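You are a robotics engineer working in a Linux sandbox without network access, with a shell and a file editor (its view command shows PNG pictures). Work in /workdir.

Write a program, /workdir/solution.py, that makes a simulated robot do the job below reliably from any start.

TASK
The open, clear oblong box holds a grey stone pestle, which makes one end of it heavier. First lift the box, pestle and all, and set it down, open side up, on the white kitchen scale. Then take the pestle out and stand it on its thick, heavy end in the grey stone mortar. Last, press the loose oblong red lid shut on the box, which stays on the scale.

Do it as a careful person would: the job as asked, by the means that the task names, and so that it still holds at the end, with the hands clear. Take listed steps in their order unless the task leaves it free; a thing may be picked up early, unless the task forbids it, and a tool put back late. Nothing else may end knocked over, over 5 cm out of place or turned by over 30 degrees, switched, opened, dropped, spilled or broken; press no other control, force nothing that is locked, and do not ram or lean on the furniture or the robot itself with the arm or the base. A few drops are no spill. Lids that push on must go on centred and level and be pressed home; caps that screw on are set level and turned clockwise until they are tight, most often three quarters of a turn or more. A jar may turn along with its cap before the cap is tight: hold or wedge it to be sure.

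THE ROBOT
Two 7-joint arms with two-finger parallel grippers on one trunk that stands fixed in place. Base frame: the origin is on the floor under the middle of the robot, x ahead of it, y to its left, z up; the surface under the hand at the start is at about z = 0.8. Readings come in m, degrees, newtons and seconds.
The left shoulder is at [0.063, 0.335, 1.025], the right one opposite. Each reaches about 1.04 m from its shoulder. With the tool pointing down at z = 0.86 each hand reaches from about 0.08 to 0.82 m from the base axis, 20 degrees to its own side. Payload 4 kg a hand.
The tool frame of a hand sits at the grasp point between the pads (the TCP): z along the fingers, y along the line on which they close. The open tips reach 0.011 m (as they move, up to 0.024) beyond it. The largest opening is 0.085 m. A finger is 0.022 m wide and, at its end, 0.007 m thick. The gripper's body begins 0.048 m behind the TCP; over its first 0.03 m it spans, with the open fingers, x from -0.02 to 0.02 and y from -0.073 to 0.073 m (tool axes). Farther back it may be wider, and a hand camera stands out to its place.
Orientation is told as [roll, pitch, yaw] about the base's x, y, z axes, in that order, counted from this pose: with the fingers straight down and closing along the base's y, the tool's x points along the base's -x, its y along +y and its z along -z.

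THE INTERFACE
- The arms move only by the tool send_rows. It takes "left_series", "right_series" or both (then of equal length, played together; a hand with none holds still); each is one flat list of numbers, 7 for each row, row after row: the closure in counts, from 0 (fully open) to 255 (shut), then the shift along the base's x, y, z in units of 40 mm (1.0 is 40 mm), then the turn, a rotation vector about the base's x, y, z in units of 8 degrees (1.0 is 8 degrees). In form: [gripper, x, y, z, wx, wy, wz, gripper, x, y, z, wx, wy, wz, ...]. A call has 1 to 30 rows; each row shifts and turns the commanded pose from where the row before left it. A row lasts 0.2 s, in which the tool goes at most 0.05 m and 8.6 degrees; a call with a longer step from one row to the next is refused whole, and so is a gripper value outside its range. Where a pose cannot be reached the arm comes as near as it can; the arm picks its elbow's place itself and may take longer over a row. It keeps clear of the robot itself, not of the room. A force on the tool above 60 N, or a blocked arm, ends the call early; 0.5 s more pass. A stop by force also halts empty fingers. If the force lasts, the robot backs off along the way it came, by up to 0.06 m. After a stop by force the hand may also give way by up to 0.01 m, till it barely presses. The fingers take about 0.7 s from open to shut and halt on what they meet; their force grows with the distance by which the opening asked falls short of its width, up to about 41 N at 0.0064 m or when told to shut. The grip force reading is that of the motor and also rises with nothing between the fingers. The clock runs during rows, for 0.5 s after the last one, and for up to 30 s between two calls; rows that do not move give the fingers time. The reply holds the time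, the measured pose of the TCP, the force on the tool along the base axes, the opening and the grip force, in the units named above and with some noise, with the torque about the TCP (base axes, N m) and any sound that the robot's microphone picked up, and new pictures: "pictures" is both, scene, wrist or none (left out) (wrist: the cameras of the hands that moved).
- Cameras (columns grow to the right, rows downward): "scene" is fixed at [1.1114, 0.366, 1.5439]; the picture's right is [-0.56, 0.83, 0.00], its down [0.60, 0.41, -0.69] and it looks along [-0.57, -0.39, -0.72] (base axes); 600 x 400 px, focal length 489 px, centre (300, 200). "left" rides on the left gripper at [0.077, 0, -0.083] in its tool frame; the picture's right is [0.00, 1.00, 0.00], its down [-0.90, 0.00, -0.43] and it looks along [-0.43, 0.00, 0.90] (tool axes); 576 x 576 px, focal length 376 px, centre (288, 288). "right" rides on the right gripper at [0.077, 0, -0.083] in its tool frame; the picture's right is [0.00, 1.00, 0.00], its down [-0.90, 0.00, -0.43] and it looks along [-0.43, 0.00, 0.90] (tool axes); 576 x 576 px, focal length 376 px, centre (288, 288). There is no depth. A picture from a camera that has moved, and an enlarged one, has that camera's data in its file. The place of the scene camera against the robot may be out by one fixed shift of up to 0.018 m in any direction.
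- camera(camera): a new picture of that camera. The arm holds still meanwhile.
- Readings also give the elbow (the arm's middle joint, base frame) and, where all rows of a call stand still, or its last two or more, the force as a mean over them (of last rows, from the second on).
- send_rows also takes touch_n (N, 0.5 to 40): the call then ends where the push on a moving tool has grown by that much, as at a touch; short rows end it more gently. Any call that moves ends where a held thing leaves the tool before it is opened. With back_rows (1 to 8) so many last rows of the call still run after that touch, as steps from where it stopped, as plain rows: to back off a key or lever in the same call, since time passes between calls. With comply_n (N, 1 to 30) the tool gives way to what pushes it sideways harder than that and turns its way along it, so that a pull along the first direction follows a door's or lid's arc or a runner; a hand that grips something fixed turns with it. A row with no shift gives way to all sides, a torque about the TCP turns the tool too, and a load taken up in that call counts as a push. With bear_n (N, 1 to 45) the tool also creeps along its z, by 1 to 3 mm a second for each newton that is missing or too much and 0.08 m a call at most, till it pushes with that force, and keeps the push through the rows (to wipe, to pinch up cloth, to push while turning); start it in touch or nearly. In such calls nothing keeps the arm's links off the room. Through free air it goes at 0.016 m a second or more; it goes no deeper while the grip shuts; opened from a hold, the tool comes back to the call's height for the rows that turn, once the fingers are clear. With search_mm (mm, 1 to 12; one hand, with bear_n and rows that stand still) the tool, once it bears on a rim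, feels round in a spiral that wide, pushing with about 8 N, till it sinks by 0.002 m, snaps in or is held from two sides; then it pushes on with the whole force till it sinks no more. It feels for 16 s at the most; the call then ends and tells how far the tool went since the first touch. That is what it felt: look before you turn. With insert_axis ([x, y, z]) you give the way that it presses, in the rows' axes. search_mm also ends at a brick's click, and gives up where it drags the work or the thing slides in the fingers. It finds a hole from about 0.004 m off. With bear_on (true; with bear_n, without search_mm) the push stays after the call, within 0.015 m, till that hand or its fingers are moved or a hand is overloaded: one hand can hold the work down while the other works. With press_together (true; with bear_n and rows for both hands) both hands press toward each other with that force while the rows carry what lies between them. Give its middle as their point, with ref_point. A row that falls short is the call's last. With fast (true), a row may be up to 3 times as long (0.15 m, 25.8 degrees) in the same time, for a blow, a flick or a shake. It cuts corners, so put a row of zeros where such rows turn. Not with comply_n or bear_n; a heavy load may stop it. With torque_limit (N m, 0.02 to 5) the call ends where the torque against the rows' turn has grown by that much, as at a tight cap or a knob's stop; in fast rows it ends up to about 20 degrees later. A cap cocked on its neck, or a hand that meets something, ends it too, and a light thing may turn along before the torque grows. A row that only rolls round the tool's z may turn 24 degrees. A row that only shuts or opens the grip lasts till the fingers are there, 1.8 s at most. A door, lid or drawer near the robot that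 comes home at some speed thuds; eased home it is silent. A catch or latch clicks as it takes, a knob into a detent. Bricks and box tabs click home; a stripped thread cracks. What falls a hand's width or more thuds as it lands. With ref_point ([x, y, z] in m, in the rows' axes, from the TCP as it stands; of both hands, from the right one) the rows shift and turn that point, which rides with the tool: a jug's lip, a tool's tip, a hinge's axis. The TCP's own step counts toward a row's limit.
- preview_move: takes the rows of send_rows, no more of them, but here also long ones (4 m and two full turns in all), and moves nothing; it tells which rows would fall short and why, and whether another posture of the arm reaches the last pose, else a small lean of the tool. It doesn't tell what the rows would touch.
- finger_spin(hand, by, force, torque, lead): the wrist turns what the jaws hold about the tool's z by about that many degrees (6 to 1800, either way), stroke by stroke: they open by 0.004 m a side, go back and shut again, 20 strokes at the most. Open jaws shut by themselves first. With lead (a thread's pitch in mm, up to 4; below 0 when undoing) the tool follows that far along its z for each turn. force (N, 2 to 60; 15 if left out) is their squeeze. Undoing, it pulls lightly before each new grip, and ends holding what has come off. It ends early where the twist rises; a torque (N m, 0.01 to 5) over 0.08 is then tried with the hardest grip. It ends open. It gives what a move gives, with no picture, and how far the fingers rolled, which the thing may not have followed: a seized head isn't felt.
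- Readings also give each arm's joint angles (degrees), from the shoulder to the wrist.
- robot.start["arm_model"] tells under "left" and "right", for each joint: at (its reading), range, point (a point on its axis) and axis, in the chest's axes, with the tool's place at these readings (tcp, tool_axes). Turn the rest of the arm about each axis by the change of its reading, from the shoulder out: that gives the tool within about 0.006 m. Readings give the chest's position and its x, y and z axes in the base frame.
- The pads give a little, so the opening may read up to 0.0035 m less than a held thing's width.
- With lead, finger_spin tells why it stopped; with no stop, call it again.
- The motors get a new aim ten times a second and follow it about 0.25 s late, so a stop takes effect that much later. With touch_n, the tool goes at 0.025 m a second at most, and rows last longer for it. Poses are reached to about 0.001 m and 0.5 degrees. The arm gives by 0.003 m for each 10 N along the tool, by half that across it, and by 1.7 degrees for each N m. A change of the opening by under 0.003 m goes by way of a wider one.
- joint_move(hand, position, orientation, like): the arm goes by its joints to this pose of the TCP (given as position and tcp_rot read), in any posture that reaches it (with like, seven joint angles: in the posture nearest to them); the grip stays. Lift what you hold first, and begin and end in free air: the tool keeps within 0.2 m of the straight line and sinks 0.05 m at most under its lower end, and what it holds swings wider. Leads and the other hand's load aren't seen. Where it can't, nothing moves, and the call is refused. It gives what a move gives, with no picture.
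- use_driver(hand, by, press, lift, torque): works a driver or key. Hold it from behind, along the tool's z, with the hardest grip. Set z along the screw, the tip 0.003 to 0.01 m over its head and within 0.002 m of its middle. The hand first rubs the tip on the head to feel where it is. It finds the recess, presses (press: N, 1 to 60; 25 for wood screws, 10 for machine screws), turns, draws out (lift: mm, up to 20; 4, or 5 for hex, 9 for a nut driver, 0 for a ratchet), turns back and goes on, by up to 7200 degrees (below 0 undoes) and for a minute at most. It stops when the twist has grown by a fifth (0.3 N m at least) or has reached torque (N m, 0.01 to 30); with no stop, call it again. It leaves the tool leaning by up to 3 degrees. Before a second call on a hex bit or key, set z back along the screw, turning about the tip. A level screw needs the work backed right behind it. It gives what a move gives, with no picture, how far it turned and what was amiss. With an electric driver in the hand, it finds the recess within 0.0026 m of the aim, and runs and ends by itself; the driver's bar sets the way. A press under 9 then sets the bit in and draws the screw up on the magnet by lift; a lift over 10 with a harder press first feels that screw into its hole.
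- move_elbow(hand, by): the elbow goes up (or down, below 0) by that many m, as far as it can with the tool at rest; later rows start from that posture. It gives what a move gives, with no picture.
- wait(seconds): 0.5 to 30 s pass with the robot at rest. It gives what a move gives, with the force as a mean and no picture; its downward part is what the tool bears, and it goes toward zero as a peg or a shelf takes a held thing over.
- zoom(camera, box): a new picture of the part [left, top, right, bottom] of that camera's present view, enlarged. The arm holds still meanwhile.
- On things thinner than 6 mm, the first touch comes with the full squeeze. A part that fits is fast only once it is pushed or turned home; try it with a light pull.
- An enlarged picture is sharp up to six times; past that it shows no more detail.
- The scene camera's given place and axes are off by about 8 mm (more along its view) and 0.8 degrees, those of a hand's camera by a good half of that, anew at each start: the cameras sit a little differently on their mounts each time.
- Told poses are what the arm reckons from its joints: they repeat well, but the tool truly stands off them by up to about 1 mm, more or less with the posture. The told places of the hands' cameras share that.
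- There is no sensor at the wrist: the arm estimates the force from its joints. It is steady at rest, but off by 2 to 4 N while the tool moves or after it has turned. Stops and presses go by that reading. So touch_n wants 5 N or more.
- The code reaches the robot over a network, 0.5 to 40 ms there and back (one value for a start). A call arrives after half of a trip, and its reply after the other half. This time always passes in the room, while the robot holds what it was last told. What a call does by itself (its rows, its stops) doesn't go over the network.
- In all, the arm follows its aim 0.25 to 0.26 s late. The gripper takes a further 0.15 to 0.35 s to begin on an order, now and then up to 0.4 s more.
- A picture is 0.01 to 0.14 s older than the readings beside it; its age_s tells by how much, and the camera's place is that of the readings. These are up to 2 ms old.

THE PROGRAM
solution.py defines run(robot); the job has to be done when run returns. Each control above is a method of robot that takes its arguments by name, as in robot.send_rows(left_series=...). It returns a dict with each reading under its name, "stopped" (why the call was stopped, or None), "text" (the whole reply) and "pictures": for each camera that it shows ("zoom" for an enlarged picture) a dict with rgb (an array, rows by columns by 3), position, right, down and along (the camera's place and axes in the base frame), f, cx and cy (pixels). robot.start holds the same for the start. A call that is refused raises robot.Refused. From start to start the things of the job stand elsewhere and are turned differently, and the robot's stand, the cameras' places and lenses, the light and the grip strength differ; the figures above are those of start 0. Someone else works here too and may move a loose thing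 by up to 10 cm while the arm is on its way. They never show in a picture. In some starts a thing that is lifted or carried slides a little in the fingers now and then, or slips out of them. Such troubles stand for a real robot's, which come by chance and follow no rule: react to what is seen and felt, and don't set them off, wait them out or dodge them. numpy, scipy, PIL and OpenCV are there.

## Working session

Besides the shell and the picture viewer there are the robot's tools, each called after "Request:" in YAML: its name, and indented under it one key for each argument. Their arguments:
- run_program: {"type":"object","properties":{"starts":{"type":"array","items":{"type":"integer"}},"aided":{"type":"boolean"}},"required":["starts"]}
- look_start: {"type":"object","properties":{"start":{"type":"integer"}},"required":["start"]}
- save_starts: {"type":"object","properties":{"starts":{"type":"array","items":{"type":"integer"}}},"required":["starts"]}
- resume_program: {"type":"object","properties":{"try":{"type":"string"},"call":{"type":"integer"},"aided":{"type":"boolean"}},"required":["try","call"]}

Start 0 reads:
time: 0.0
left_position: [0.516, 0.3877, 1.0448]
left_tcp_rot: [0.0, 0.0, -0.1]
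left_wrist_force: [0.0, 0.0, 0.0]
left_moment: [0.0, 0.0, 0.0]
left_grip_width: 0.0853
left_grip_force: 0.1
left_joint angles: [28.9, 28.1, 58.8, 81.8, -23.9, 83.3, -150.4]
left_elbow: [0.2419, 0.2391, 1.3929]
right_position: [0.4509, -0.0894, 1.0557]
right_tcp_rot: [0.1, 0.0, 0.0]
right_wrist_force: [0.0, 0.0, 0.0]
right_moment: [0.0, 0.0, 0.0]
right_grip_width: 0.0853
right_grip_force: 0.1
right_joint angles: [19.1, 22.0, -18.5, 78.5, 6.8, 80.5, 142.5]
right_elbow: [0.2091, -0.284, 1.4159]
chest position: [-0.0, -0.0, 1.0248]
chest axes: [[1.0, 0.0002, 0.0], [-0.0002, 1.0, 0.0], [0.0, 0.0, 1.0]]
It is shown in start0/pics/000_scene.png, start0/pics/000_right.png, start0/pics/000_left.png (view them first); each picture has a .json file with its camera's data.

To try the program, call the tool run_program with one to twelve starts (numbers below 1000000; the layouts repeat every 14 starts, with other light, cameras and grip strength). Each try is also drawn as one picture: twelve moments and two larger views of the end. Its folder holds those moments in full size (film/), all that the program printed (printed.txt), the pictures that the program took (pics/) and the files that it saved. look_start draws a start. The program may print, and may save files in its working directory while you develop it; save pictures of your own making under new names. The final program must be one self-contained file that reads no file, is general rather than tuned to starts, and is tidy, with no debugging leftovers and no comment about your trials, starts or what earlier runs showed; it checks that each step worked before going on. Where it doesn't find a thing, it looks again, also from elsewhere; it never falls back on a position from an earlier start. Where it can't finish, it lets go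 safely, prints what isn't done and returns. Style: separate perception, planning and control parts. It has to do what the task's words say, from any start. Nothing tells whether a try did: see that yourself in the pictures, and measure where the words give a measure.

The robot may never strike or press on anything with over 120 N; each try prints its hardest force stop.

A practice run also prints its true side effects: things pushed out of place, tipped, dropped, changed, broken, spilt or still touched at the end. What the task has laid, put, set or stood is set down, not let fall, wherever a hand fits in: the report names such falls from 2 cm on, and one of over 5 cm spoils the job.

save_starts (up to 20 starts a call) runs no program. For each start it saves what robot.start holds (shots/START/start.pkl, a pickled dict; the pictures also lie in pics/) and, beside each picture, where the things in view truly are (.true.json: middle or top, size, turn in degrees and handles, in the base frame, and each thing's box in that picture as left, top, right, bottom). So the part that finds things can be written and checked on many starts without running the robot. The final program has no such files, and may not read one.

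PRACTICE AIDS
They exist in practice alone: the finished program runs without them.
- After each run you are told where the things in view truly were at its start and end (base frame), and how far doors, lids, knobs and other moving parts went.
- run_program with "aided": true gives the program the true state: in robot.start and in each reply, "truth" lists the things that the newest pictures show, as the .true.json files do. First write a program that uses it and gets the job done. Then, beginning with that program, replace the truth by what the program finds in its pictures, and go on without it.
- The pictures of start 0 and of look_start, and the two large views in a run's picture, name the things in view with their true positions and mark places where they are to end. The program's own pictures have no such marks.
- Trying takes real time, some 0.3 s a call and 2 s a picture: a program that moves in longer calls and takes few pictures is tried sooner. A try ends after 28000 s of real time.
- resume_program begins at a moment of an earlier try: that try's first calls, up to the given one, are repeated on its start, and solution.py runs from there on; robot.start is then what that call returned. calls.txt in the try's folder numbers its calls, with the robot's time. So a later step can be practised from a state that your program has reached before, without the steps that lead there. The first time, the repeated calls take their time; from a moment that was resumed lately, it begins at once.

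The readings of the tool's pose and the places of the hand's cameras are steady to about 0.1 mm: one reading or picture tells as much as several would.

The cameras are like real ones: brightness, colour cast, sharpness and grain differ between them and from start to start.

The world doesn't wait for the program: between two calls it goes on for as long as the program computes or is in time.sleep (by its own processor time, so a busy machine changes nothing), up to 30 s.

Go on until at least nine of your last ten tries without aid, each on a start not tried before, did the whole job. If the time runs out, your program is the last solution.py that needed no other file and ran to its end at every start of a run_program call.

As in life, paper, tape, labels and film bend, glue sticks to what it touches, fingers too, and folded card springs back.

```bash
cd /workdir; ls -laR . | head -60; cat start0/pics/*.json; nproc; free -g; python3 -c "import cv2, scipy, numpy, sys; print(cv2.__version__, scipy.__version__, numpy.__version__, sys.version)"
```

```text
.:
total 16
drwxr-xr-x  4 agent agent 4096 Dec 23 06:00 .
drwxr-xr-x 22 root  root  4096 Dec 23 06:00 ..
drwxr-xr-x  2 agent agent 4096 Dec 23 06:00 pics
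drwxr-xr-x  3 agent agent 4096 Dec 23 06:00 start0

./pics:
total 8
drwxr-xr-x 2 agent agent 4096 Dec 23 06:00 .
drwxr-xr-x 4 agent agent 4096 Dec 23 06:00 ..

./start0:
total 12
drwxr-xr-x 3 agent agent 4096 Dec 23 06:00 .
drwxr-xr-x 4 agent agent 4096 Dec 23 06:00 ..
drwxr-xr-x 2 agent agent 4096 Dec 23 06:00 pics

./start0/pics:
total 1508
drwxr-xr-x 2 agent agent   4096 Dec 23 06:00 .
drwxr-xr-x 3 agent agent   4096 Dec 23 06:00 ..
-rw-r--r-- 1 agent agent    196 Jan  1  1970 000_left.json
-rw-r--r-- 1 agent agent 484510 Jan  1  1970 000_left.png
-rw-r--r-- 1 agent agent    195 Jan  1  1970 000_right.json
-rw-r--r-- 1 agent agent 572951 Jan  1  1970 000_right.png
-rw-r--r-- 1 agent agent    196 Jan  1  1970 000_scene.json
-rw-r--r-- 1 agent agent 460117 Jan  1  1970 000_scene.png
{"position": [0.438, 0.3888, 1.1277], "right": [0.0014, 1.0, -0.0008], "down": [0.9024, -0.0009, 0.4309], "along": [0.4309, -0.0014, -0.9024], "f": 375.5, "cx": 288.0, "cy": 288.0, "age_s": 0.032}{"position": [0.3732, -0.0888, 1.1383], "right": [0.0006, 1.0, 0.0017], "down": [0.9021, -0.0013, 0.4315], "along": [0.4315, 0.0013, -0.9021], "f": 375.5, "cx": 288.0, "cy": 288.0, "age_s": 0.03}{"position": [1.1114, 0.366, 1.5439], "right": [-0.5636, 0.826, 0.0], "down": [0.5985, 0.4083, -0.6893], "along": [-0.5694, -0.3885, -0.7245], "f": 488.8, "cx": 300.0, "cy": 200.0, "age_s": 0.087}2
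               total        used        free      shared  buff/cache   available
Mem:               3           0           3           0           0           3
Swap:              0           0           0
4.12.0 1.16.1 2.3.5 3.13.15 (main, Aug  5 2026, 12:25:43) [GCC 15.3.0]
```

View /workdir/start0/pics/000_scene.png

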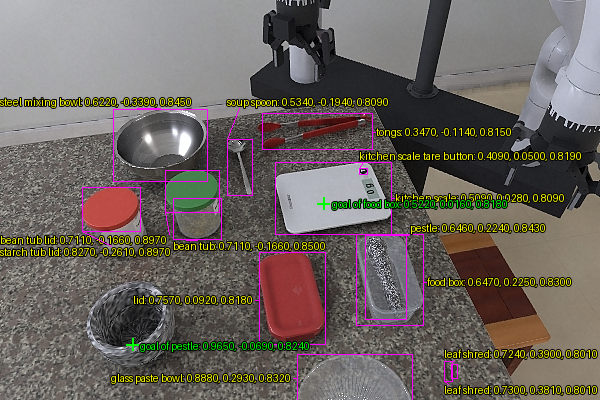

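View /workdir/start0/pics/000_right.png

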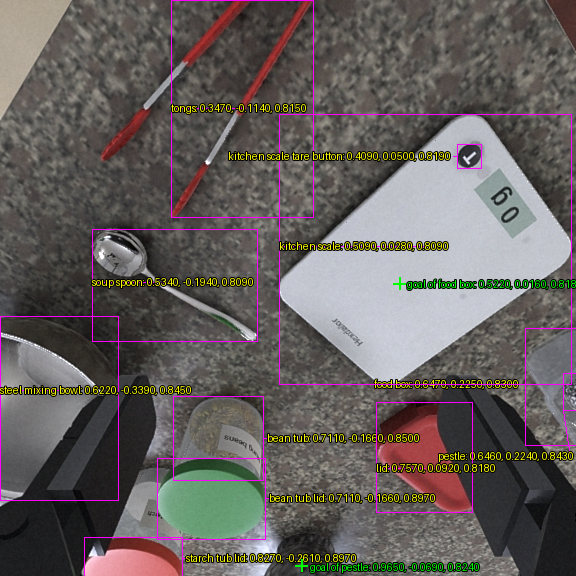

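View /workdir/start0/pics/000_left.png

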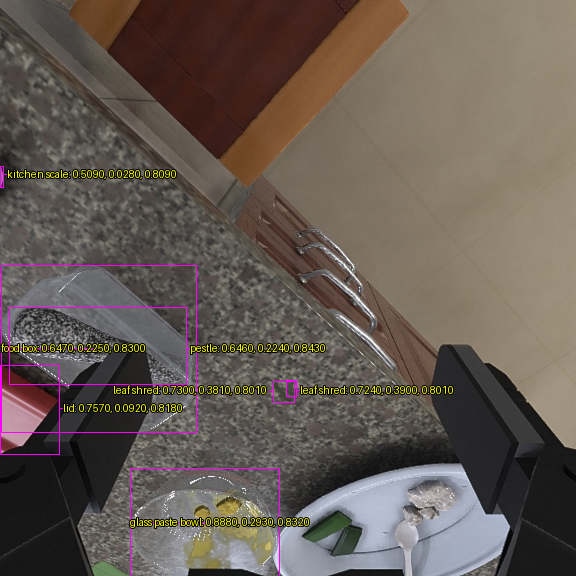

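Request:
save_starts:
  starts: [0,1,2,3,4,5,6,7,8,9,10,11,12,13,14,15,16,17,18,19]

```text
shots/0: start.pkl, pics/000_scene.true.json, pics/000_right.true.json, pics/000_left.true.json
shots/1: start.pkl, pics/000_scene.true.json, pics/000_right.true.json, pics/000_left.true.json
shots/2: start.pkl, pics/000_scene.true.json, pics/000_right.true.json, pics/000_left.true.json
shots/3: start.pkl, pics/000_scene.true.json, pics/000_right.true.json, pics/000_left.true.json
shots/4: start.pkl, pics/000_scene.true.json, pics/000_right.true.json, pics/000_left.true.json
shots/5: start.pkl, pics/000_scene.true.json, pics/000_right.true.json, pics/000_left.true.json
shots/6: start.pkl, pics/000_scene.true.json, pics/000_right.true.json, pics/000_left.true.json
shots/7: start.pkl, pics/000_scene.true.json, pics/000_right.true.json, pics/000_left.true.json
shots/8: start.pkl, pics/000_scene.true.json, pics/000_right.true.json, pics/000_left.true.json
shots/9: start.pkl, pics/000_scene.true.json, pics/000_right.true.json, pics/000_left.true.json
shots/10: start.pkl, pics/000_scene.true.json, pics/000_right.true.json, pics/000_left.true.json
shots/11: start.pkl, pics/000_scene.true.json, pics/000_right.true.json, pics/000_left.true.json
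shots/12: start.pkl, pics/000_scene.true.json, pics/000_right.true.json, pics/000_left.true.json
shots/13: start.pkl, pics/000_scene.true.json, pics/000_right.true.json, pics/000_left.true.json
shots/14: start.pkl, pics/000_scene.true.json, pics/000_right.true.json, pics/000_left.true.json
shots/15: start.pkl, pics/000_scene.true.json, pics/000_right.true.json, pics/000_left.true.json
shots/16: start.pkl, pics/000_scene.true.json, pics/000_right.true.json, pics/000_left.true.json
shots/17: start.pkl, pics/000_scene.true.json, pics/000_right.true.json, pics/000_left.true.json
shots/18: start.pkl, pics/000_scene.true.json, pics/000_right.true.json, pics/000_left.true.json
shots/19: start.pkl, pics/000_scene.true.json, pics/000_right.true.json, pics/000_left.true.json
```

```bash
cd /workdir; ls shots/0 shots/0/pics; cat shots/0/pics/000_scene.true.json; echo; python3 -c "
import pickle
s=pickle.load(open('shots/0/start.pkl','rb'))
for k,v in s.items():
    if k=='pictures':
        for c,p in v.items(): print(c,{a:(b.shape if a=='rgb' else b) for a,b in p.items()})
    else: print(k,':',v)
"
```

```text
shots/0:
pics
start.pkl

shots/0/pics:
000_left.json
000_left.png
000_left.true.json
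000_right.json
000_right.png
000_right.true.json
000_scene.json
000_scene.png
000_scene.true.json
{"time_s": 0.0, "things": [{"name": "food box", "centre": [0.647, 0.225, 0.83], "size": [0.162, 0.09, 0.061], "yaw": -139.0, "tilt": 0, "foot_top_z": [0.8, 0.861], "box": [356, 234, 423, 325]}, {"name": "kitchen scale pan", "top": [0.522, 0.016, 0.818], "size": [0.146, 0.14], "yaw": -135.0}, {"name": "pestle", "centre": [0.646, 0.224, 0.843], "size": [0.151, 0.039, 0.039], "yaw": -130.0, "tilt": 18, "foot_top_z": [0.801, 0.886], "handles": [[0.664, 0.245, 0.83]], "box": [365, 235, 406, 319]}, {"name": "mortar", "top": [0.965, -0.069, 0.824], "size": [0.056, 0.056], "yaw": 120.0}, {"name": "tongs", "centre": [0.347, -0.114, 0.815], "size": [0.269, 0.045, 0.03], "yaw": -43.0, "tilt": 0, "foot_top_z": [0.8, 0.83], "handles": [[0.313, -0.103, 0.815]], "box": [262, 113, 372, 149]}, {"name": "kitchen scale", "centre": [0.509, 0.028, 0.809], "size": [0.17, 0.22, 0.018], "yaw": -135.0, "tilt": 0, "foot_top_z": [0.8, 0.818], "box": [275, 162, 391, 234]}, {"name": "kitchen scale tare button", "centre": [0.409, 0.05, 0.819], "handles": [[0.409, 0.05, 0.821]], "moves": "slides", "axis": [0.0, 0.0, -1.0], "now": -0.0, "shut_open": [0.0, 0.002], "box": [359, 168, 367, 174]}, {"name": "soup spoon", "centre": [0.534, -0.194, 0.809], "size": [0.177, 0.045, 0.018], "yaw": -131.0, "tilt": 0, "foot_top_z": [0.8, 0.818], "handles": [[0.55, -0.176, 0.809]], "box": [227, 139, 252, 195]}, {"name": "bean tub lid", "centre": [0.711, -0.166, 0.897], "size": [0.101, 0.101, 0.012], "yaw": -135.0, "tilt": 0, "foot_top_z": [0.891, 0.903], "box": [165, 170, 219, 212]}, {"name": "leaf shred", "centre": [0.724, 0.39, 0.801], "corners": [[0.731, 0.39, 0.801], [0.732, 0.396, 0.801], [0.713, 0.385, 0.801], [0.713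, 0.385, 0.801]], "top_z": 0.801, "box": [451, 364, 457, 378]}, {"name": "leaf shred", "centre": [0.73, 0.381, 0.801], "corners": [[0.741, 0.387, 0.801], [0.74, 0.393, 0.801], [0.714, 0.374, 0.801], [0.717, 0.373, 0.801]], "top_z": 0.801, "box": [444, 361, 452, 381]}, {"name": "bean tub", "centre": [0.711, -0.166, 0.85], "size": [0.092, 0.09, 0.1], "yaw": -135.0, "tilt": 0, "foot_top_z": [0.8, 0.9], "box": [173, 198, 221, 239]}, {"name": "steel mixing bowl", "centre": [0.622, -0.339, 0.845], "size": [0.2, 0.197, 0.09], "yaw": -135.0, "tilt": 0, "foot_top_z": [0.8, 0.89], "box": [113, 109, 207, 181]}, {"name": "lid", "centre": [0.757, 0.092, 0.818], "size": [0.17, 0.098, 0.017], "yaw": -135.0, "tilt": 0, "foot_top_z": [0.81, 0.827], "box": [259, 252, 325, 344]}, {"name": "glass paste bowl", "centre": [0.888, 0.293, 0.832], "size": [0.169, 0.169, 0.064], "yaw": -135.0, "tilt": 0, "foot_top_z": [0.8, 0.864], "box": [297, 354, 412, 400]}, {"name": "starch tub lid", "centre": [0.827, -0.261, 0.897], "size": [0.101, 0.101, 0.012], "yaw": -135.0, "tilt": 0, "foot_top_z": [0.891, 0.903], "box": [82, 187, 140, 231]}]}
stopped : None
text : time: 0.0
left_position: [0.516, 0.3877, 1.0448]
left_tcp_rot: [0.0, 0.0, -0.1]
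left_wrist_force: [0.0, 0.0, 0.0]
left_moment: [0.0, 0.0, 0.0]
left_grip_width: 0.0853
left_grip_force: 0.1
left_joint angles: [28.9, 28.1, 58.8, 81.8, -23.9, 83.3, -150.4]
left_elbow: [0.2419, 0.2391, 1.3929]
right_position: [0.4509, -0.0894, 1.0557]
right_tcp_rot: [0.1, 0.0, 0.0]
right_wrist_force: [0.0, 0.0, 0.0]
right_moment: [0.0, 0.0, 0.0]
right_grip_width: 0.0853
right_grip_force: 0.1
right_joint angles: [19.1, 22.0, -18.5, 78.5, 6.8, 80.5, 142.5]
right_elbow: [0.2091, -0.284, 1.4159]
chest position: [-0.0, -0.0, 1.0248]
chest axes: [[1.0, 0.0002, 0.0], [-0.0002, 1.0, 0.0], [0.0, 0.0, 1.0]]
time : 0.0
left_position : [0.516, 0.3877, 1.0448]
left_tcp_rot : [0.0, 0.0, -0.1]
left_wrist_force : [0.0, 0.0, 0.0]
left_moment : [0.0, 0.0, 0.0]
left_grip_width : 0.0853
left_grip_force : 0.1
left_joint angles : [28.9, 28.1, 58.8, 81.8, -23.9, 83.3, -150.4]
left_elbow : [0.2419, 0.2391, 1.3929]
right_position : [0.4509, -0.0894, 1.0557]
right_tcp_rot : [0.1, 0.0, 0.0]
right_wrist_force : [0.0, 0.0, 0.0]
right_moment : [0.0, 0.0, 0.0]
right_grip_width : 0.0853
right_grip_force : 0.1
right_joint angles : [19.1, 22.0, -18.5, 78.5, 6.8, 80.5, 142.5]
right_elbow : [0.2091, -0.284, 1.4159]
chest position : [-0.0, -0.0, 1.0248]
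chest axes : [[1.0, 0.0002, 0.0], [-0.0002, 1.0, 0.0], [0.0, 0.0, 1.0]]
scene {'position': array([1.1114, 0.366 , 1.5439]), 'right': array([-0.5636,  0.826 ,  0.    ]), 'down': array([ 0.5985,  0.4083, -0.6893]), 'along': array([-0.5694, -0.3885, -0.7245]), 'f': 488.8, 'cx': 300.0, 'cy': 200.0, 'age_s': 0.087, 'rgb': (400, 600, 3)}
right {'position': array([ 0.3732, -0.0888,  1.1383]), 'right': array([6.0e-04, 1.0e+00, 1.7e-03]), 'down': array([ 0.9021, -0.0013,  0.4315]), 'along': array([ 0.4315,  0.0013, -0.9021]), 'f': 375.5, 'cx': 288.0, 'cy': 288.0, 'age_s': 0.03, 'rgb': (576, 576, 3)}
left {'position': array([0.438 , 0.3888, 1.1277]), 'right': array([ 1.4e-03,  1.0e+00, -8.0e-04]), 'down': array([ 9.024e-01, -9.000e-04,  4.309e-01]), 'along': array([ 0.4309, -0.0014, -0.9024]), 'f': 375.5, 'cx': 288.0, 'cy': 288.0, 'age_s': 0.032, 'rgb': (576, 576, 3)}
arm_model : {'left': {'at': [28.89, 28.11, 58.75, 81.82, -23.93, 83.34, -150.38], 'range': [[-175.0, 175.0], [-126.0, 126.0], [-175.0, 175.0], [2.0, 145.0], [-175.0, 175.0], [-117.0, 117.0], [-175.0, 175.0]], 'point': [[0.06, 0.33, -0.1284], [0.0626, 0.3347, 0.0], [0.1525, 0.2924, 0.1856], [0.2419, 0.2393, 0.3686], [0.4246, 0.3361, 0.3417], [0.5162, 0.3878, 0.3294], [0.5162, 0.3877, 0.1619]], 'axis': [[0.0, 0.0, -1.0], [0.4832, 0.8755, 0.0], [0.4125, -0.2277, 0.882], [-0.4096, 0.8185, 0.4028], [0.8641, 0.4897, -0.1165], [-0.4931, 0.87, 0.0], [-0.0004, -0.0002, -1.0]], 'slides': [False, False, False, False, False, False, False], 'tcp': [0.5161, 0.3876, 0.0199], 'tool_axes': [[-1.0, 0.0013, 0.0004], [0.0013, 1.0, -0.0002], [-0.0004, -0.0002, -1.0]]}, 'right': {'at': [19.1, 21.97, -18.54, 78.54, 6.81, 80.53, 142.48], 'range': [[-175.0, 175.0], [-126.0, 126.0], [-175.0, 175.0], [2.0, 145.0], [-175.0, 175.0], [-117.0, 117.0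], [-175.0, 175.0]], 'point': [[0.06, -0.33, -0.1284], [0.0618, -0.3351, 0.0], [0.1382, -0.3154, 0.1951], [0.2088, -0.2845, 0.391], [0.3682, -0.1542, 0.3577], [0.451, -0.0904, 0.3404], [0.4508, -0.0899, 0.173]], 'axis': [[0.0, 0.0, 1.0], [-0.3272, 0.9449, 0.0], [-0.3535, -0.1224, -0.9274], [-0.589, 0.7994, 0.119], [-0.7825, -0.6008, 0.1633], [-0.6088, 0.7934, 0.0019], [0.0001, -0.0023, 1.0]], 'slides': [False, False, False, False, False, False, False], 'tcp': [0.4508, -0.0895, 0.0309], 'tool_axes': [[-1.0, 0.0003, 0.0001], [0.0003, 1.0, 0.0023], [-0.0001, 0.0023, -1.0]]}}
```

```bash
cd /workdir; mkdir -p tmp; python3 -c "
from PIL import Image, ImageDraw
import pickle
for g,ids in enumerate([range(0,6),range(6,12),range(12,18)]):
    im=Image.new('RGB',(1200,1200))
    for k,i in enumerate(ids):
        s=pickle.load(open(f'shots/{i}/start.pkl','rb'))
        a=Image.fromarray(s['pictures']['scene']['rgb'])
        ImageDraw.Draw(a).text((5,5),str(i),fill=(255,255,0))
        im.paste(a,((k%2)*600,(k//2)*400))
    im.save(f'tmp/m{g}.png')
"
```

```text
(no output)
```

View /workdir/tmp/m0.png

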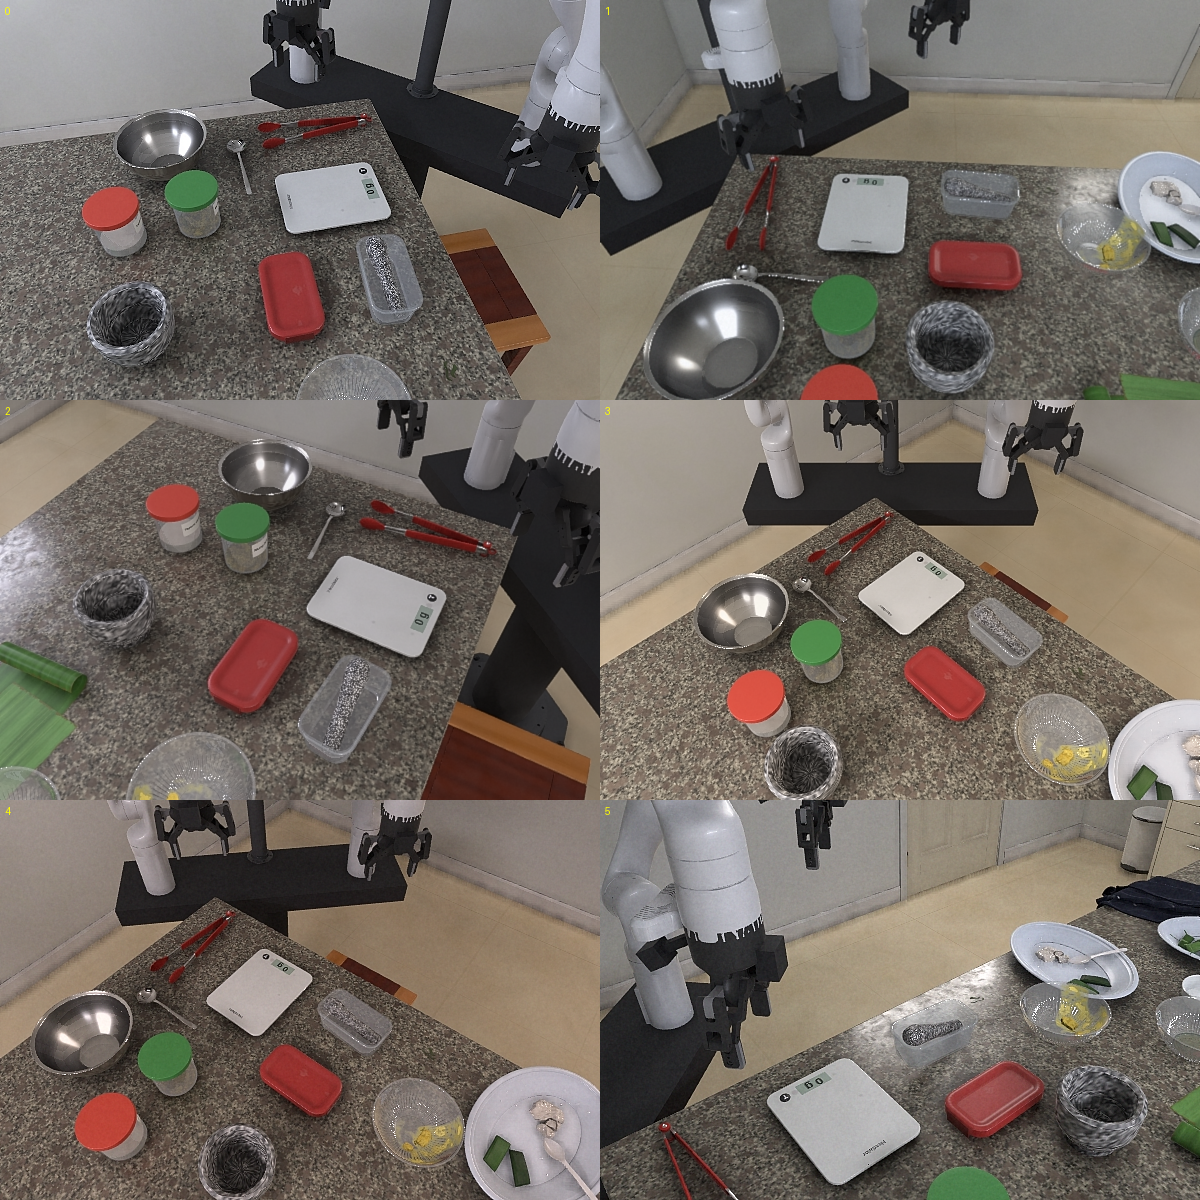

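View /workdir/tmp/m1.png

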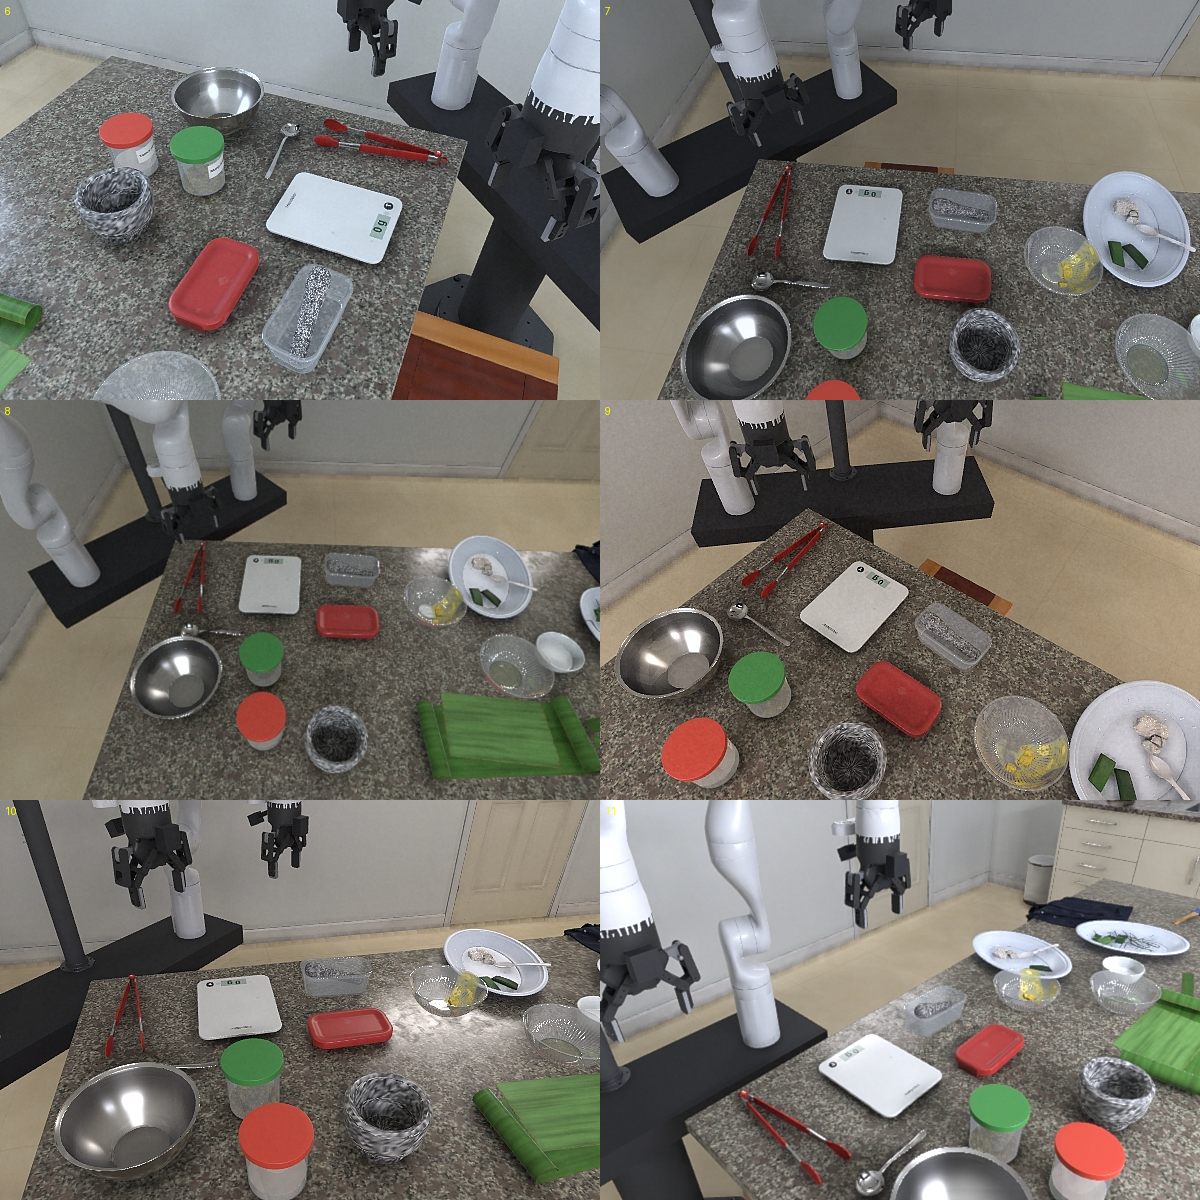

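View /workdir/tmp/m2.png

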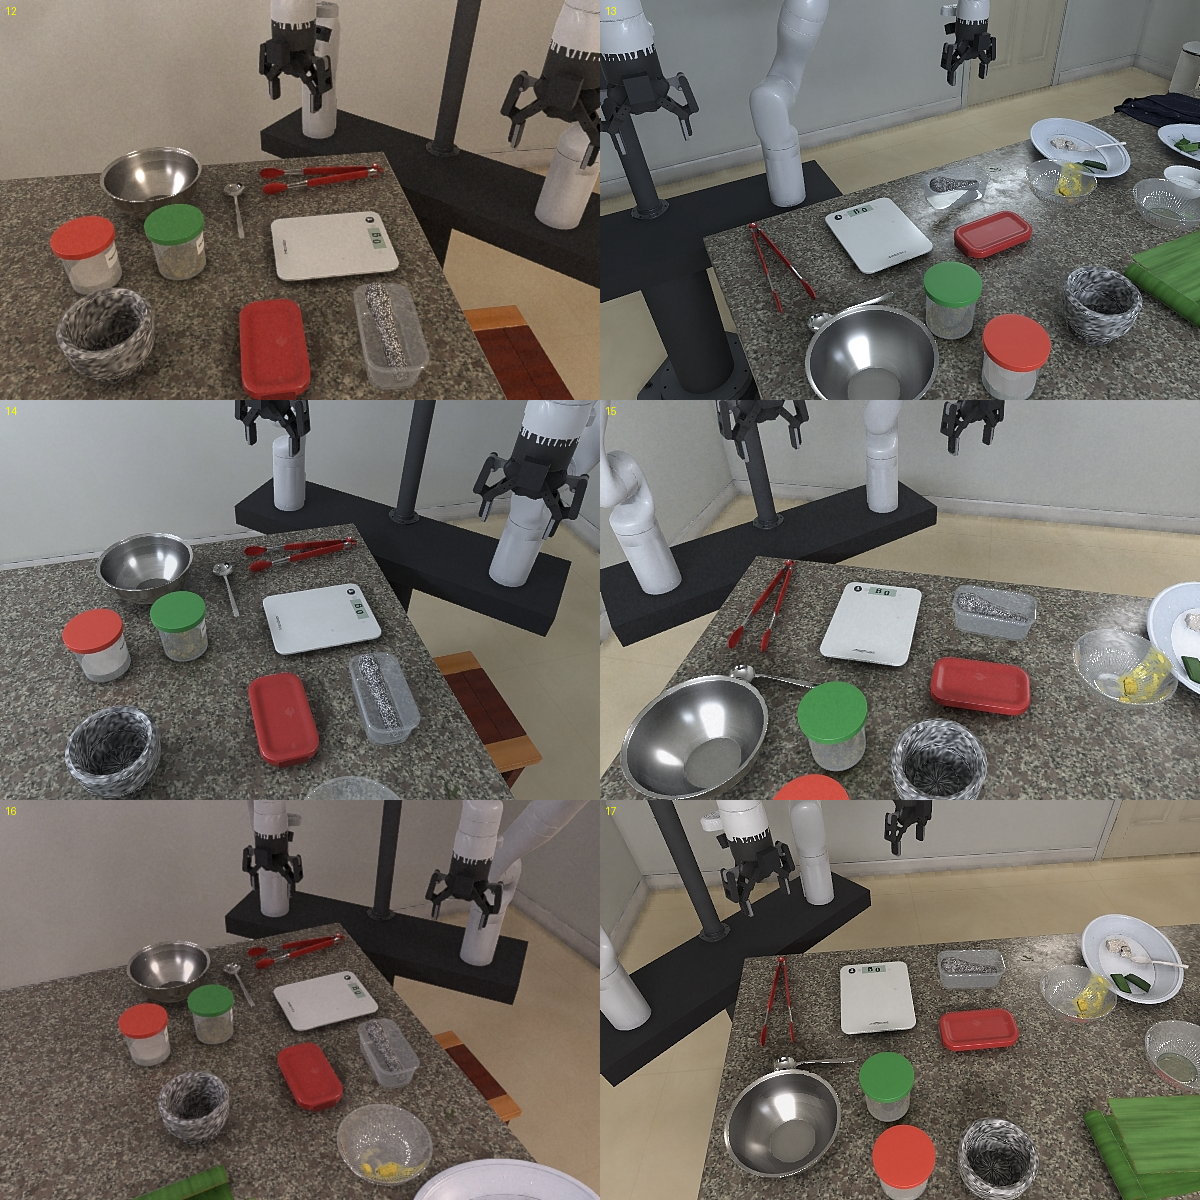

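```bash
cd /workdir; python3 -c "
import json,pickle
for i in range(20):
    T={}
    for c in ['scene','left','right']:
        for t in json.load(open(f'shots/{i}/pics/000_{c}.true.json'))['things']:
            T.setdefault(t['name'],t)
    s=pickle.load(open(f'shots/{i}/start.pkl','rb'))
    print('==',i,s['left_position'],s['right_position'],s['pictures']['scene']['position'],s['pictures']['scene']['f'],s['pictures']['left']['f'], s['chest position'])
    for n in ['food box','pestle','lid','kitchen scale','kitchen scale pan','mortar']:
        t=T.get(n)
        if t: print('  ',n,t.get('centre',t.get('top')),t['size'],t['yaw'],t.get('tilt'),t.get('foot_top_z'),t.get('handles',''))
    print('  ',[n for n in T if n not in ['food box','pestle','lid','kitchen scale','kitchen scale pan','mortar']])
"
```

```text
== 0 [0.516, 0.3877, 1.0448] [0.4509, -0.0894, 1.0557] [1.1114 0.366  1.5439] 488.8 375.5 [-0.0, -0.0, 1.0248]
   food box [0.647, 0.225, 0.83] [0.162, 0.09, 0.061] -139.0 0 [0.8, 0.861] 
   pestle [0.646, 0.224, 0.843] [0.151, 0.039, 0.039] -130.0 18 [0.801, 0.886] [[0.664, 0.245, 0.83]]
   lid [0.757, 0.092, 0.818] [0.17, 0.098, 0.017] -135.0 0 [0.81, 0.827] 
   kitchen scale [0.509, 0.028, 0.809] [0.17, 0.22, 0.018] -135.0 0 [0.8, 0.818] 
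   kitchen scale pan [0.522, 0.016, 0.818] [0.146, 0.14] -135.0 None None 
   mortar [0.965, -0.069, 0.824] [0.056, 0.056] 120.0 None None 
   ['tongs', 'kitchen scale tare button', 'soup spoon', 'bean tub lid', 'leaf shred', 'bean tub', 'steel mixing bowl', 'glass paste bowl', 'starch tub lid']
== 1 [0.4835, 0.2485, 1.0769] [0.5181, -0.1618, 1.0388] [ 1.072  -0.3872  1.4848] 452.7 375.5 [0.0001, -0.0, 1.0246]
   food box [0.682, 0.19, 0.83] [0.162, 0.09, 0.061] -139.0 0 [0.8, 0.861] 
   pestle [0.682, 0.188, 0.843] [0.151, 0.039, 0.039] -130.0 18 [0.801, 0.886] [[0.699, 0.209, 0.83]]
   lid [0.792, 0.057, 0.818] [0.17, 0.098, 0.017] -135.0 0 [0.81, 0.827] 
   kitchen scale [0.544, -0.007, 0.809] [0.17, 0.22, 0.018] -135.0 0 [0.8, 0.818] 
   kitchen scale pan [0.557, -0.02, 0.818] [0.146, 0.14] -135.0 None None 
   mortar [0.891, -0.119, 0.824] [0.056, 0.056] -55.0 None None 
   ['soup spoon', 'tongs', 'bean tub lid', 'kitchen scale tare button', 'bean tub', 'steel mixing bowl', 'starch tub lid', 'leaf shred', 'starch tub']
== 2 [0.4046, 0.2176, 1.0935] [0.4391, -0.1362, 1.0475] [0.8244 0.5604 1.5307] 510.2 375.5 [-0.0001, 0.0, 1.025]
   food box [0.647, 0.225, 0.83] [0.162, 0.09, 0.061] -139.0 0 [0.8, 0.861] 
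   pestle [0.646, 0.224, 0.843] [0.151, 0.039, 0.039] -130.0 18 [0.801, 0.886] [[0.664, 0.245, 0.83]]
   kitchen scale [0.509, 0.028, 0.809] [0.17, 0.22, 0.018] -135.0 0 [0.8, 0.818] 
   kitchen scale pan [0.522, 0.016, 0.818] [0.146, 0.14] -135.0 None None 
   ['tongs', 'soup spoon', 'kitchen scale tare button', 'bean tub lid', 'steel mixing bowl', 'bean tub', 'starch tub lid']
== 3 [0.4432, 0.3148, 1.0914] [0.3725, -0.0485, 1.1023] [1.2063 0.0538 1.6116] 427.9 375.5 [0.0, -0.0, 1.0249]
   food box [0.682, 0.261, 0.83] [0.162, 0.09, 0.061] -139.0 0 [0.8, 0.861] 
   pestle [0.682, 0.259, 0.843] [0.151, 0.039, 0.039] -130.0 18 [0.801, 0.886] [[0.699, 0.28, 0.83]]
   kitchen scale [0.544, 0.064, 0.809] [0.17, 0.22, 0.018] -135.0 0 [0.8, 0.818] 
   kitchen scale pan [0.557, 0.051, 0.818] [0.146, 0.14] -135.0 None None 
   mortar [0.978, -0.125, 0.824] [0.056, 0.056] 61.0 None None 
   ['tongs', 'kitchen scale tare button', 'soup spoon', 'bean tub lid', 'leaf shred']
== 4 [0.4744, 0.2646, 1.0434] [0.4412, -0.129, 1.1103] [ 1.1958 -0.023   1.603 ] 414.1 375.5 [-0.0001, -0.0001, 1.0248]
   food box [0.717, 0.155, 0.83] [0.162, 0.09, 0.061] -139.0 0 [0.8, 0.861] 
   pestle [0.717, 0.153, 0.843] [0.151, 0.039, 0.039] -130.0 18 [0.801, 0.886] [[0.735, 0.174, 0.83]]
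   kitchen scale [0.58, -0.042, 0.809] [0.17, 0.22, 0.018] -135.0 0 [0.8, 0.818] 
   kitchen scale pan [0.593, -0.055, 0.818] [0.146, 0.14] -135.0 None None 
   mortar [0.994, -0.109, 0.824] [0.056, 0.056] 133.0 None None 
   ['tongs', 'kitchen scale tare button', 'soup spoon', 'leaf shred', 'bean tub lid', 'bean tub']
== 5 [0.4305, 0.3321, 1.1333] [0.4482, -0.102, 1.0922] [ 0.6739 -0.5676  1.4862] 544.1 375.5 [0.0001, -0.0001, 1.0248]
   food box [0.647, 0.225, 0.83] [0.162, 0.09, 0.061] -139.0 0 [0.8, 0.861] 
   pestle [0.646, 0.224, 0.843] [0.151, 0.039, 0.039] -130.0 18 [0.801, 0.886] [[0.664, 0.244, 0.83]]
   kitchen scale [0.509, 0.028, 0.809] [0.17, 0.22, 0.018] -135.0 0 [0.8, 0.818] 
   kitchen scale pan [0.522, 0.016, 0.818] [0.146, 0.14] -135.0 None None 
   ['tongs', 'soup spoon', 'kitchen scale tare button', 'bean tub lid', 'bean tub', 'steel mixing bowl', 'leaf shred']
== 6 [0.4601, 0.2897, 1.0901] [0.4397, -0.1331, 1.0513] [0.8596 0.5679 1.4904] 512.4 375.5 [0.0, -0.0, 1.0247]
   food box [0.682, 0.19, 0.83] [0.162, 0.09, 0.061] -139.0 0 [0.8, 0.861] 
   pestle [0.682, 0.188, 0.843] [0.151, 0.039, 0.039] -130.0 18 [0.801, 0.886] [[0.699, 0.209, 0.83]]
   kitchen scale [0.544, -0.007, 0.809] [0.17, 0.22, 0.018] -135.0 0 [0.8, 0.818] 
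   kitchen scale pan [0.557, -0.02, 0.818] [0.146, 0.14] -135.0 None None 
   ['tongs', 'kitchen scale tare button', 'soup spoon', 'bean tub lid', 'bean tub', 'steel mixing bowl', 'leaf shred']
== 7 [0.4272, 0.336, 1.1172] [0.455, -0.0638, 1.0941] [ 1.0378 -0.2331  1.6326] 388.8 375.5 [-0.0, -0.0001, 1.0248]
   food box [0.717, 0.225, 0.83] [0.162, 0.09, 0.061] -139.0 0 [0.8, 0.861] 
   pestle [0.717, 0.224, 0.843] [0.151, 0.039, 0.039] -130.0 18 [0.801, 0.886] [[0.735, 0.245, 0.83]]
   kitchen scale [0.58, 0.028, 0.809] [0.17, 0.22, 0.018] -135.0 0 [0.8, 0.818] 
   kitchen scale pan [0.593, 0.016, 0.818] [0.146, 0.14] -135.0 None None 
   mortar [0.977, 0.024, 0.824] [0.056, 0.056] 166.0 None None 
   ['tongs', 'kitchen scale tare button', 'soup spoon', 'bean tub lid', 'bean tub', 'steel mixing bowl']
== 8 [0.3901, 0.2439, 1.1291] [0.4538, -0.0747, 1.0423] [ 1.0876 -0.3417  1.6189] 356.5 375.5 [0.0001, -0.0001, 1.0248]
   food box [0.682, 0.26, 0.83] [0.162, 0.09, 0.061] -139.0 0 [0.8, 0.861] 
   pestle [0.682, 0.259, 0.843] [0.151, 0.039, 0.039] -130.0 18 [0.801, 0.886] [[0.699, 0.28, 0.83]]
   kitchen scale [0.544, 0.064, 0.809] [0.17, 0.22, 0.018] -135.0 0 [0.8, 0.818] 
   kitchen scale pan [0.557, 0.051, 0.818] [0.146, 0.14] -135.0 None None 
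   mortar [0.993, -0.139, 0.824] [0.056, 0.056] 175.0 None None 
   ['tongs', 'soup spoon', 'kitchen scale tare button', 'bean tub lid', 'bean tub', 'steel mixing bowl']
== 9 [0.4038, 0.2198, 1.1245] [0.4433, -0.1228, 1.0884] [ 1.1188 -0.0121  1.5817] 407.1 375.5 [0.0, -0.0001, 1.0248]
   food box [0.682, 0.19, 0.83] [0.162, 0.09, 0.061] -139.0 0 [0.8, 0.861] 
   pestle [0.682, 0.188, 0.843] [0.151, 0.039, 0.039] -130.0 18 [0.801, 0.886] [[0.699, 0.209, 0.83]]
   kitchen scale [0.544, -0.007, 0.809] [0.17, 0.22, 0.018] -135.0 0 [0.8, 0.818] 
   kitchen scale pan [0.557, -0.02, 0.818] [0.146, 0.14] -135.0 None None 
   mortar [0.915, -0.048, 0.824] [0.056, 0.056] -45.0 None None 
   ['tongs', 'kitchen scale tare button', 'soup spoon', 'bean tub lid', 'bean tub', 'steel mixing bowl']
== 10 [0.4659, 0.2787, 1.0438] [0.4525, -0.0814, 1.0949] [ 1.0478 -0.5597  1.3842] 449.1 375.5 [0.0, 0.0001, 1.0249]
   food box [0.647, 0.225, 0.83] [0.162, 0.09, 0.061] -139.0 0 [0.8, 0.861] 
   pestle [0.646, 0.224, 0.843] [0.151, 0.039, 0.039] -130.0 18 [0.801, 0.886] [[0.664, 0.244, 0.83]]
   lid [0.757, 0.092, 0.818] [0.17, 0.098, 0.017] -135.0 0 [0.81, 0.827] 
   kitchen scale [0.509, 0.028, 0.809] [0.17, 0.22, 0.018] -135.0 0 [0.8, 0.818] 
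   kitchen scale pan [0.522, 0.016, 0.818] [0.146, 0.14] -135.0 None None 
   ['tongs', 'kitchen scale tare button', 'soup spoon', 'bean tub lid', 'leaf shred', 'bean tub', 'steel mixing bowl']
== 11 [0.3997, 0.4337, 1.1397] [0.3762, 0.012, 1.1086] [ 1.0018 -0.154   1.4793] 473.1 375.5 [-0.0001, 0.0001, 1.0249]
   food box [0.398, 0.616, 0.83] [0.162, 0.09, 0.061] -94.0 0 [0.8, 0.861] 
   pestle [0.399, 0.615, 0.843] [0.151, 0.039, 0.039] -85.0 18 [0.801, 0.886] [[0.397, 0.642, 0.83]]
   lid [0.57, 0.6, 0.818] [0.17, 0.098, 0.017] -90.0 0 [0.81, 0.827] 
   kitchen scale [0.44, 0.38, 0.809] [0.17, 0.22, 0.018] -90.0 0 [0.8, 0.818] 
   kitchen scale pan [0.458, 0.38, 0.818] [0.146, 0.14] -90.0 None None 
   ['tongs', 'kitchen scale tare button', 'bean tub lid', 'soup spoon', 'bean tub']
== 12 [0.4328, 0.3288, 1.0929] [0.4476, -0.1054, 1.0489] [1.126  0.4362 1.4389] 509.2 375.5 [-0.0001, 0.0001, 1.0249]
   food box [0.647, 0.225, 0.83] [0.162, 0.09, 0.061] -139.0 0 [0.8, 0.861] 
   pestle [0.646, 0.224, 0.843] [0.151, 0.039, 0.039] -130.0 18 [0.801, 0.886] [[0.664, 0.245, 0.83]]
   lid [0.757, 0.092, 0.818] [0.17, 0.098, 0.017] -135.0 0 [0.81, 0.827] 
   kitchen scale [0.509, 0.028, 0.809] [0.17, 0.22, 0.018] -135.0 0 [0.8, 0.818] 
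   kitchen scale pan [0.522, 0.016, 0.818] [0.146, 0.14] -135.0 None None 
   ['tongs', 'soup spoon', 'kitchen scale tare button', 'bean tub lid', 'bean tub', 'steel mixing bowl', 'leaf shred', 'starch tub lid']
== 13 [0.2073, 0.7815, 1.0421] [0.3718, 0.0557, 1.1371] [1.1673 0.0587 1.5069] 503.1 375.5 [0.0002, 0.0, 1.0248]
   food box [0.348, 0.666, 0.83] [0.162, 0.09, 0.061] -94.0 0 [0.8, 0.861] 
   pestle [0.349, 0.665, 0.843] [0.151, 0.039, 0.039] -85.0 18 [0.801, 0.886] [[0.347, 0.692, 0.83]]
   lid [0.52, 0.65, 0.818] [0.17, 0.098, 0.017] -90.0 0 [0.81, 0.827] 
   kitchen scale pan [0.408, 0.43, 0.818] [0.146, 0.14] -90.0 None None 
   ['leaf shred', 'glass paste bowl', 'tongs', 'bean paste lump', 'dough lump', 'untied leaf parcel', 'oval platter', 'dough piece']
== 14 [0.4384, 0.3212, 1.1126] [0.4425, -0.1254, 1.1296] [1.1619 0.3496 1.5101] 474.8 375.5 [-0.0001, 0.0002, 1.0249]
   food box [0.647, 0.225, 0.83] [0.162, 0.09, 0.061] -139.0 0 [0.8, 0.861] 
   pestle [0.646, 0.224, 0.843] [0.151, 0.039, 0.039] -130.0 18 [0.801, 0.886] [[0.664, 0.244, 0.83]]
   kitchen scale [0.509, 0.028, 0.809] [0.17, 0.22, 0.018] -135.0 0 [0.8, 0.818] 
   kitchen scale pan [0.522, 0.016, 0.818] [0.146, 0.14] -135.0 None None 
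   mortar [0.964, -0.069, 0.824] [0.056, 0.056] 120.0 None None 
   ['tongs', 'soup spoon', 'bean tub lid', 'kitchen scale tare button', 'bean tub', 'steel mixing bowl', 'leaf shred']
== 15 [0.4517, 0.3023, 1.0764] [0.3655, -0.0906, 1.1349] [ 1.1364 -0.3525  1.452 ] 455.1 375.5 [0.0, -0.0, 1.0245]
   food box [0.682, 0.19, 0.83] [0.162, 0.09, 0.061] -139.0 0 [0.8, 0.861] 
   pestle [0.682, 0.188, 0.843] [0.151, 0.039, 0.039] -130.0 18 [0.801, 0.886] [[0.699, 0.209, 0.83]]
   kitchen scale [0.544, -0.007, 0.809] [0.17, 0.22, 0.018] -135.0 0 [0.8, 0.818] 
   kitchen scale pan [0.557, -0.02, 0.818] [0.146, 0.14] -135.0 None None 
   mortar [0.891, -0.119, 0.824] [0.056, 0.056] -55.0 None None 
   ['tongs', 'kitchen scale tare button', 'soup spoon', 'leaf shred']
== 16 [0.4558, 0.2961, 1.0806] [0.4372, -0.1425, 1.0456] [1.4793 0.409  1.6589] 549.5 375.5 [0.0001, -0.0001, 1.0249]
   food box [0.647, 0.225, 0.83] [0.162, 0.09, 0.061] -139.0 0 [0.8, 0.861] 
   pestle [0.646, 0.224, 0.843] [0.151, 0.039, 0.039] -130.0 18 [0.801, 0.886] [[0.664, 0.245, 0.83]]
   lid [0.757, 0.092, 0.818] [0.17, 0.098, 0.017] -135.0 0 [0.81, 0.827] 
   kitchen scale [0.509, 0.028, 0.809] [0.17, 0.22, 0.018] -135.0 0 [0.8, 0.818] 
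   kitchen scale pan [0.522, 0.016, 0.818] [0.146, 0.14] -135.0 None None 
   ['tongs', 'soup spoon', 'kitchen scale tare button', 'bean tub lid', 'steel mixing bowl', 'bean tub', 'leaf shred', 'starch tub lid']
== 17 [0.4341, 0.3275, 1.0573] [0.3732, -0.0496, 1.077] [ 1.0341 -0.4427  1.5625] 432.8 375.5 [0.0001, -0.0001, 1.0247]
   food box [0.682, 0.26, 0.83] [0.162, 0.09, 0.061] -139.0 0 [0.8, 0.861] 
   pestle [0.682, 0.259, 0.843] [0.151, 0.039, 0.039] -130.0 18 [0.801, 0.886] [[0.699, 0.28, 0.83]]
   kitchen scale [0.544, 0.064, 0.809] [0.17, 0.22, 0.018] -135.0 0 [0.8, 0.818] 
   kitchen scale pan [0.557, 0.051, 0.818] [0.146, 0.14] -135.0 None None 
   mortar [0.978, -0.125, 0.824] [0.056, 0.056] 61.0 None None 
   ['tongs', 'kitchen scale tare button', 'soup spoon', 'bean tub lid', 'leaf shred', 'steel mixing bowl', 'bean tub']
== 18 [0.3973, 0.2319, 1.1451] [0.5075, -0.1945, 1.0373] [ 1.2013 -0.0576  1.6037] 377.1 375.5 [0.0001, 0.0001, 1.0249]
   food box [0.717, 0.154, 0.83] [0.162, 0.09, 0.061] -139.0 0 [0.8, 0.861] 
   pestle [0.717, 0.153, 0.843] [0.151, 0.039, 0.039] -130.0 18 [0.801, 0.886] [[0.735, 0.174, 0.83]]
   lid [0.827, 0.021, 0.818] [0.17, 0.098, 0.017] -135.0 0 [0.81, 0.827] 
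   kitchen scale [0.58, -0.042, 0.809] [0.17, 0.22, 0.018] -135.0 0 [0.8, 0.818] 
   kitchen scale pan [0.593, -0.055, 0.818] [0.146, 0.14] -135.0 None None 
   mortar [0.994, -0.109, 0.824] [0.056, 0.056] 133.0 None None 
   ['tongs', 'soup spoon', 'kitchen scale tare button', 'bean tub lid', 'bean tub', 'steel mixing bowl', 'starch tub lid']
== 19 [0.3717, 0.2711, 1.1416] [0.4529, -0.0805, 1.0944] [1.0406 0.1103 1.6349] 408.2 375.5 [-0.0001, 0.0, 1.0249]
   food box [0.647, 0.225, 0.83] [0.162, 0.09, 0.061] -139.0 0 [0.8, 0.861] 
   pestle [0.646, 0.224, 0.843] [0.151, 0.039, 0.039] -130.0 18 [0.801, 0.886] [[0.664, 0.245, 0.83]]
   lid [0.757, 0.092, 0.818] [0.17, 0.098, 0.017] -135.0 0 [0.81, 0.827] 
   kitchen scale [0.509, 0.028, 0.809] [0.17, 0.22, 0.018] -135.0 0 [0.8, 0.818] 
   kitchen scale pan [0.522, 0.016, 0.818] [0.146, 0.14] -135.0 None None 
   mortar [0.906, 0.042, 0.824] [0.056, 0.056] 125.0 None None 
   ['tongs', 'kitchen scale tare button', 'soup spoon', 'bean tub lid', 'bean tub', 'steel mixing bowl']
```

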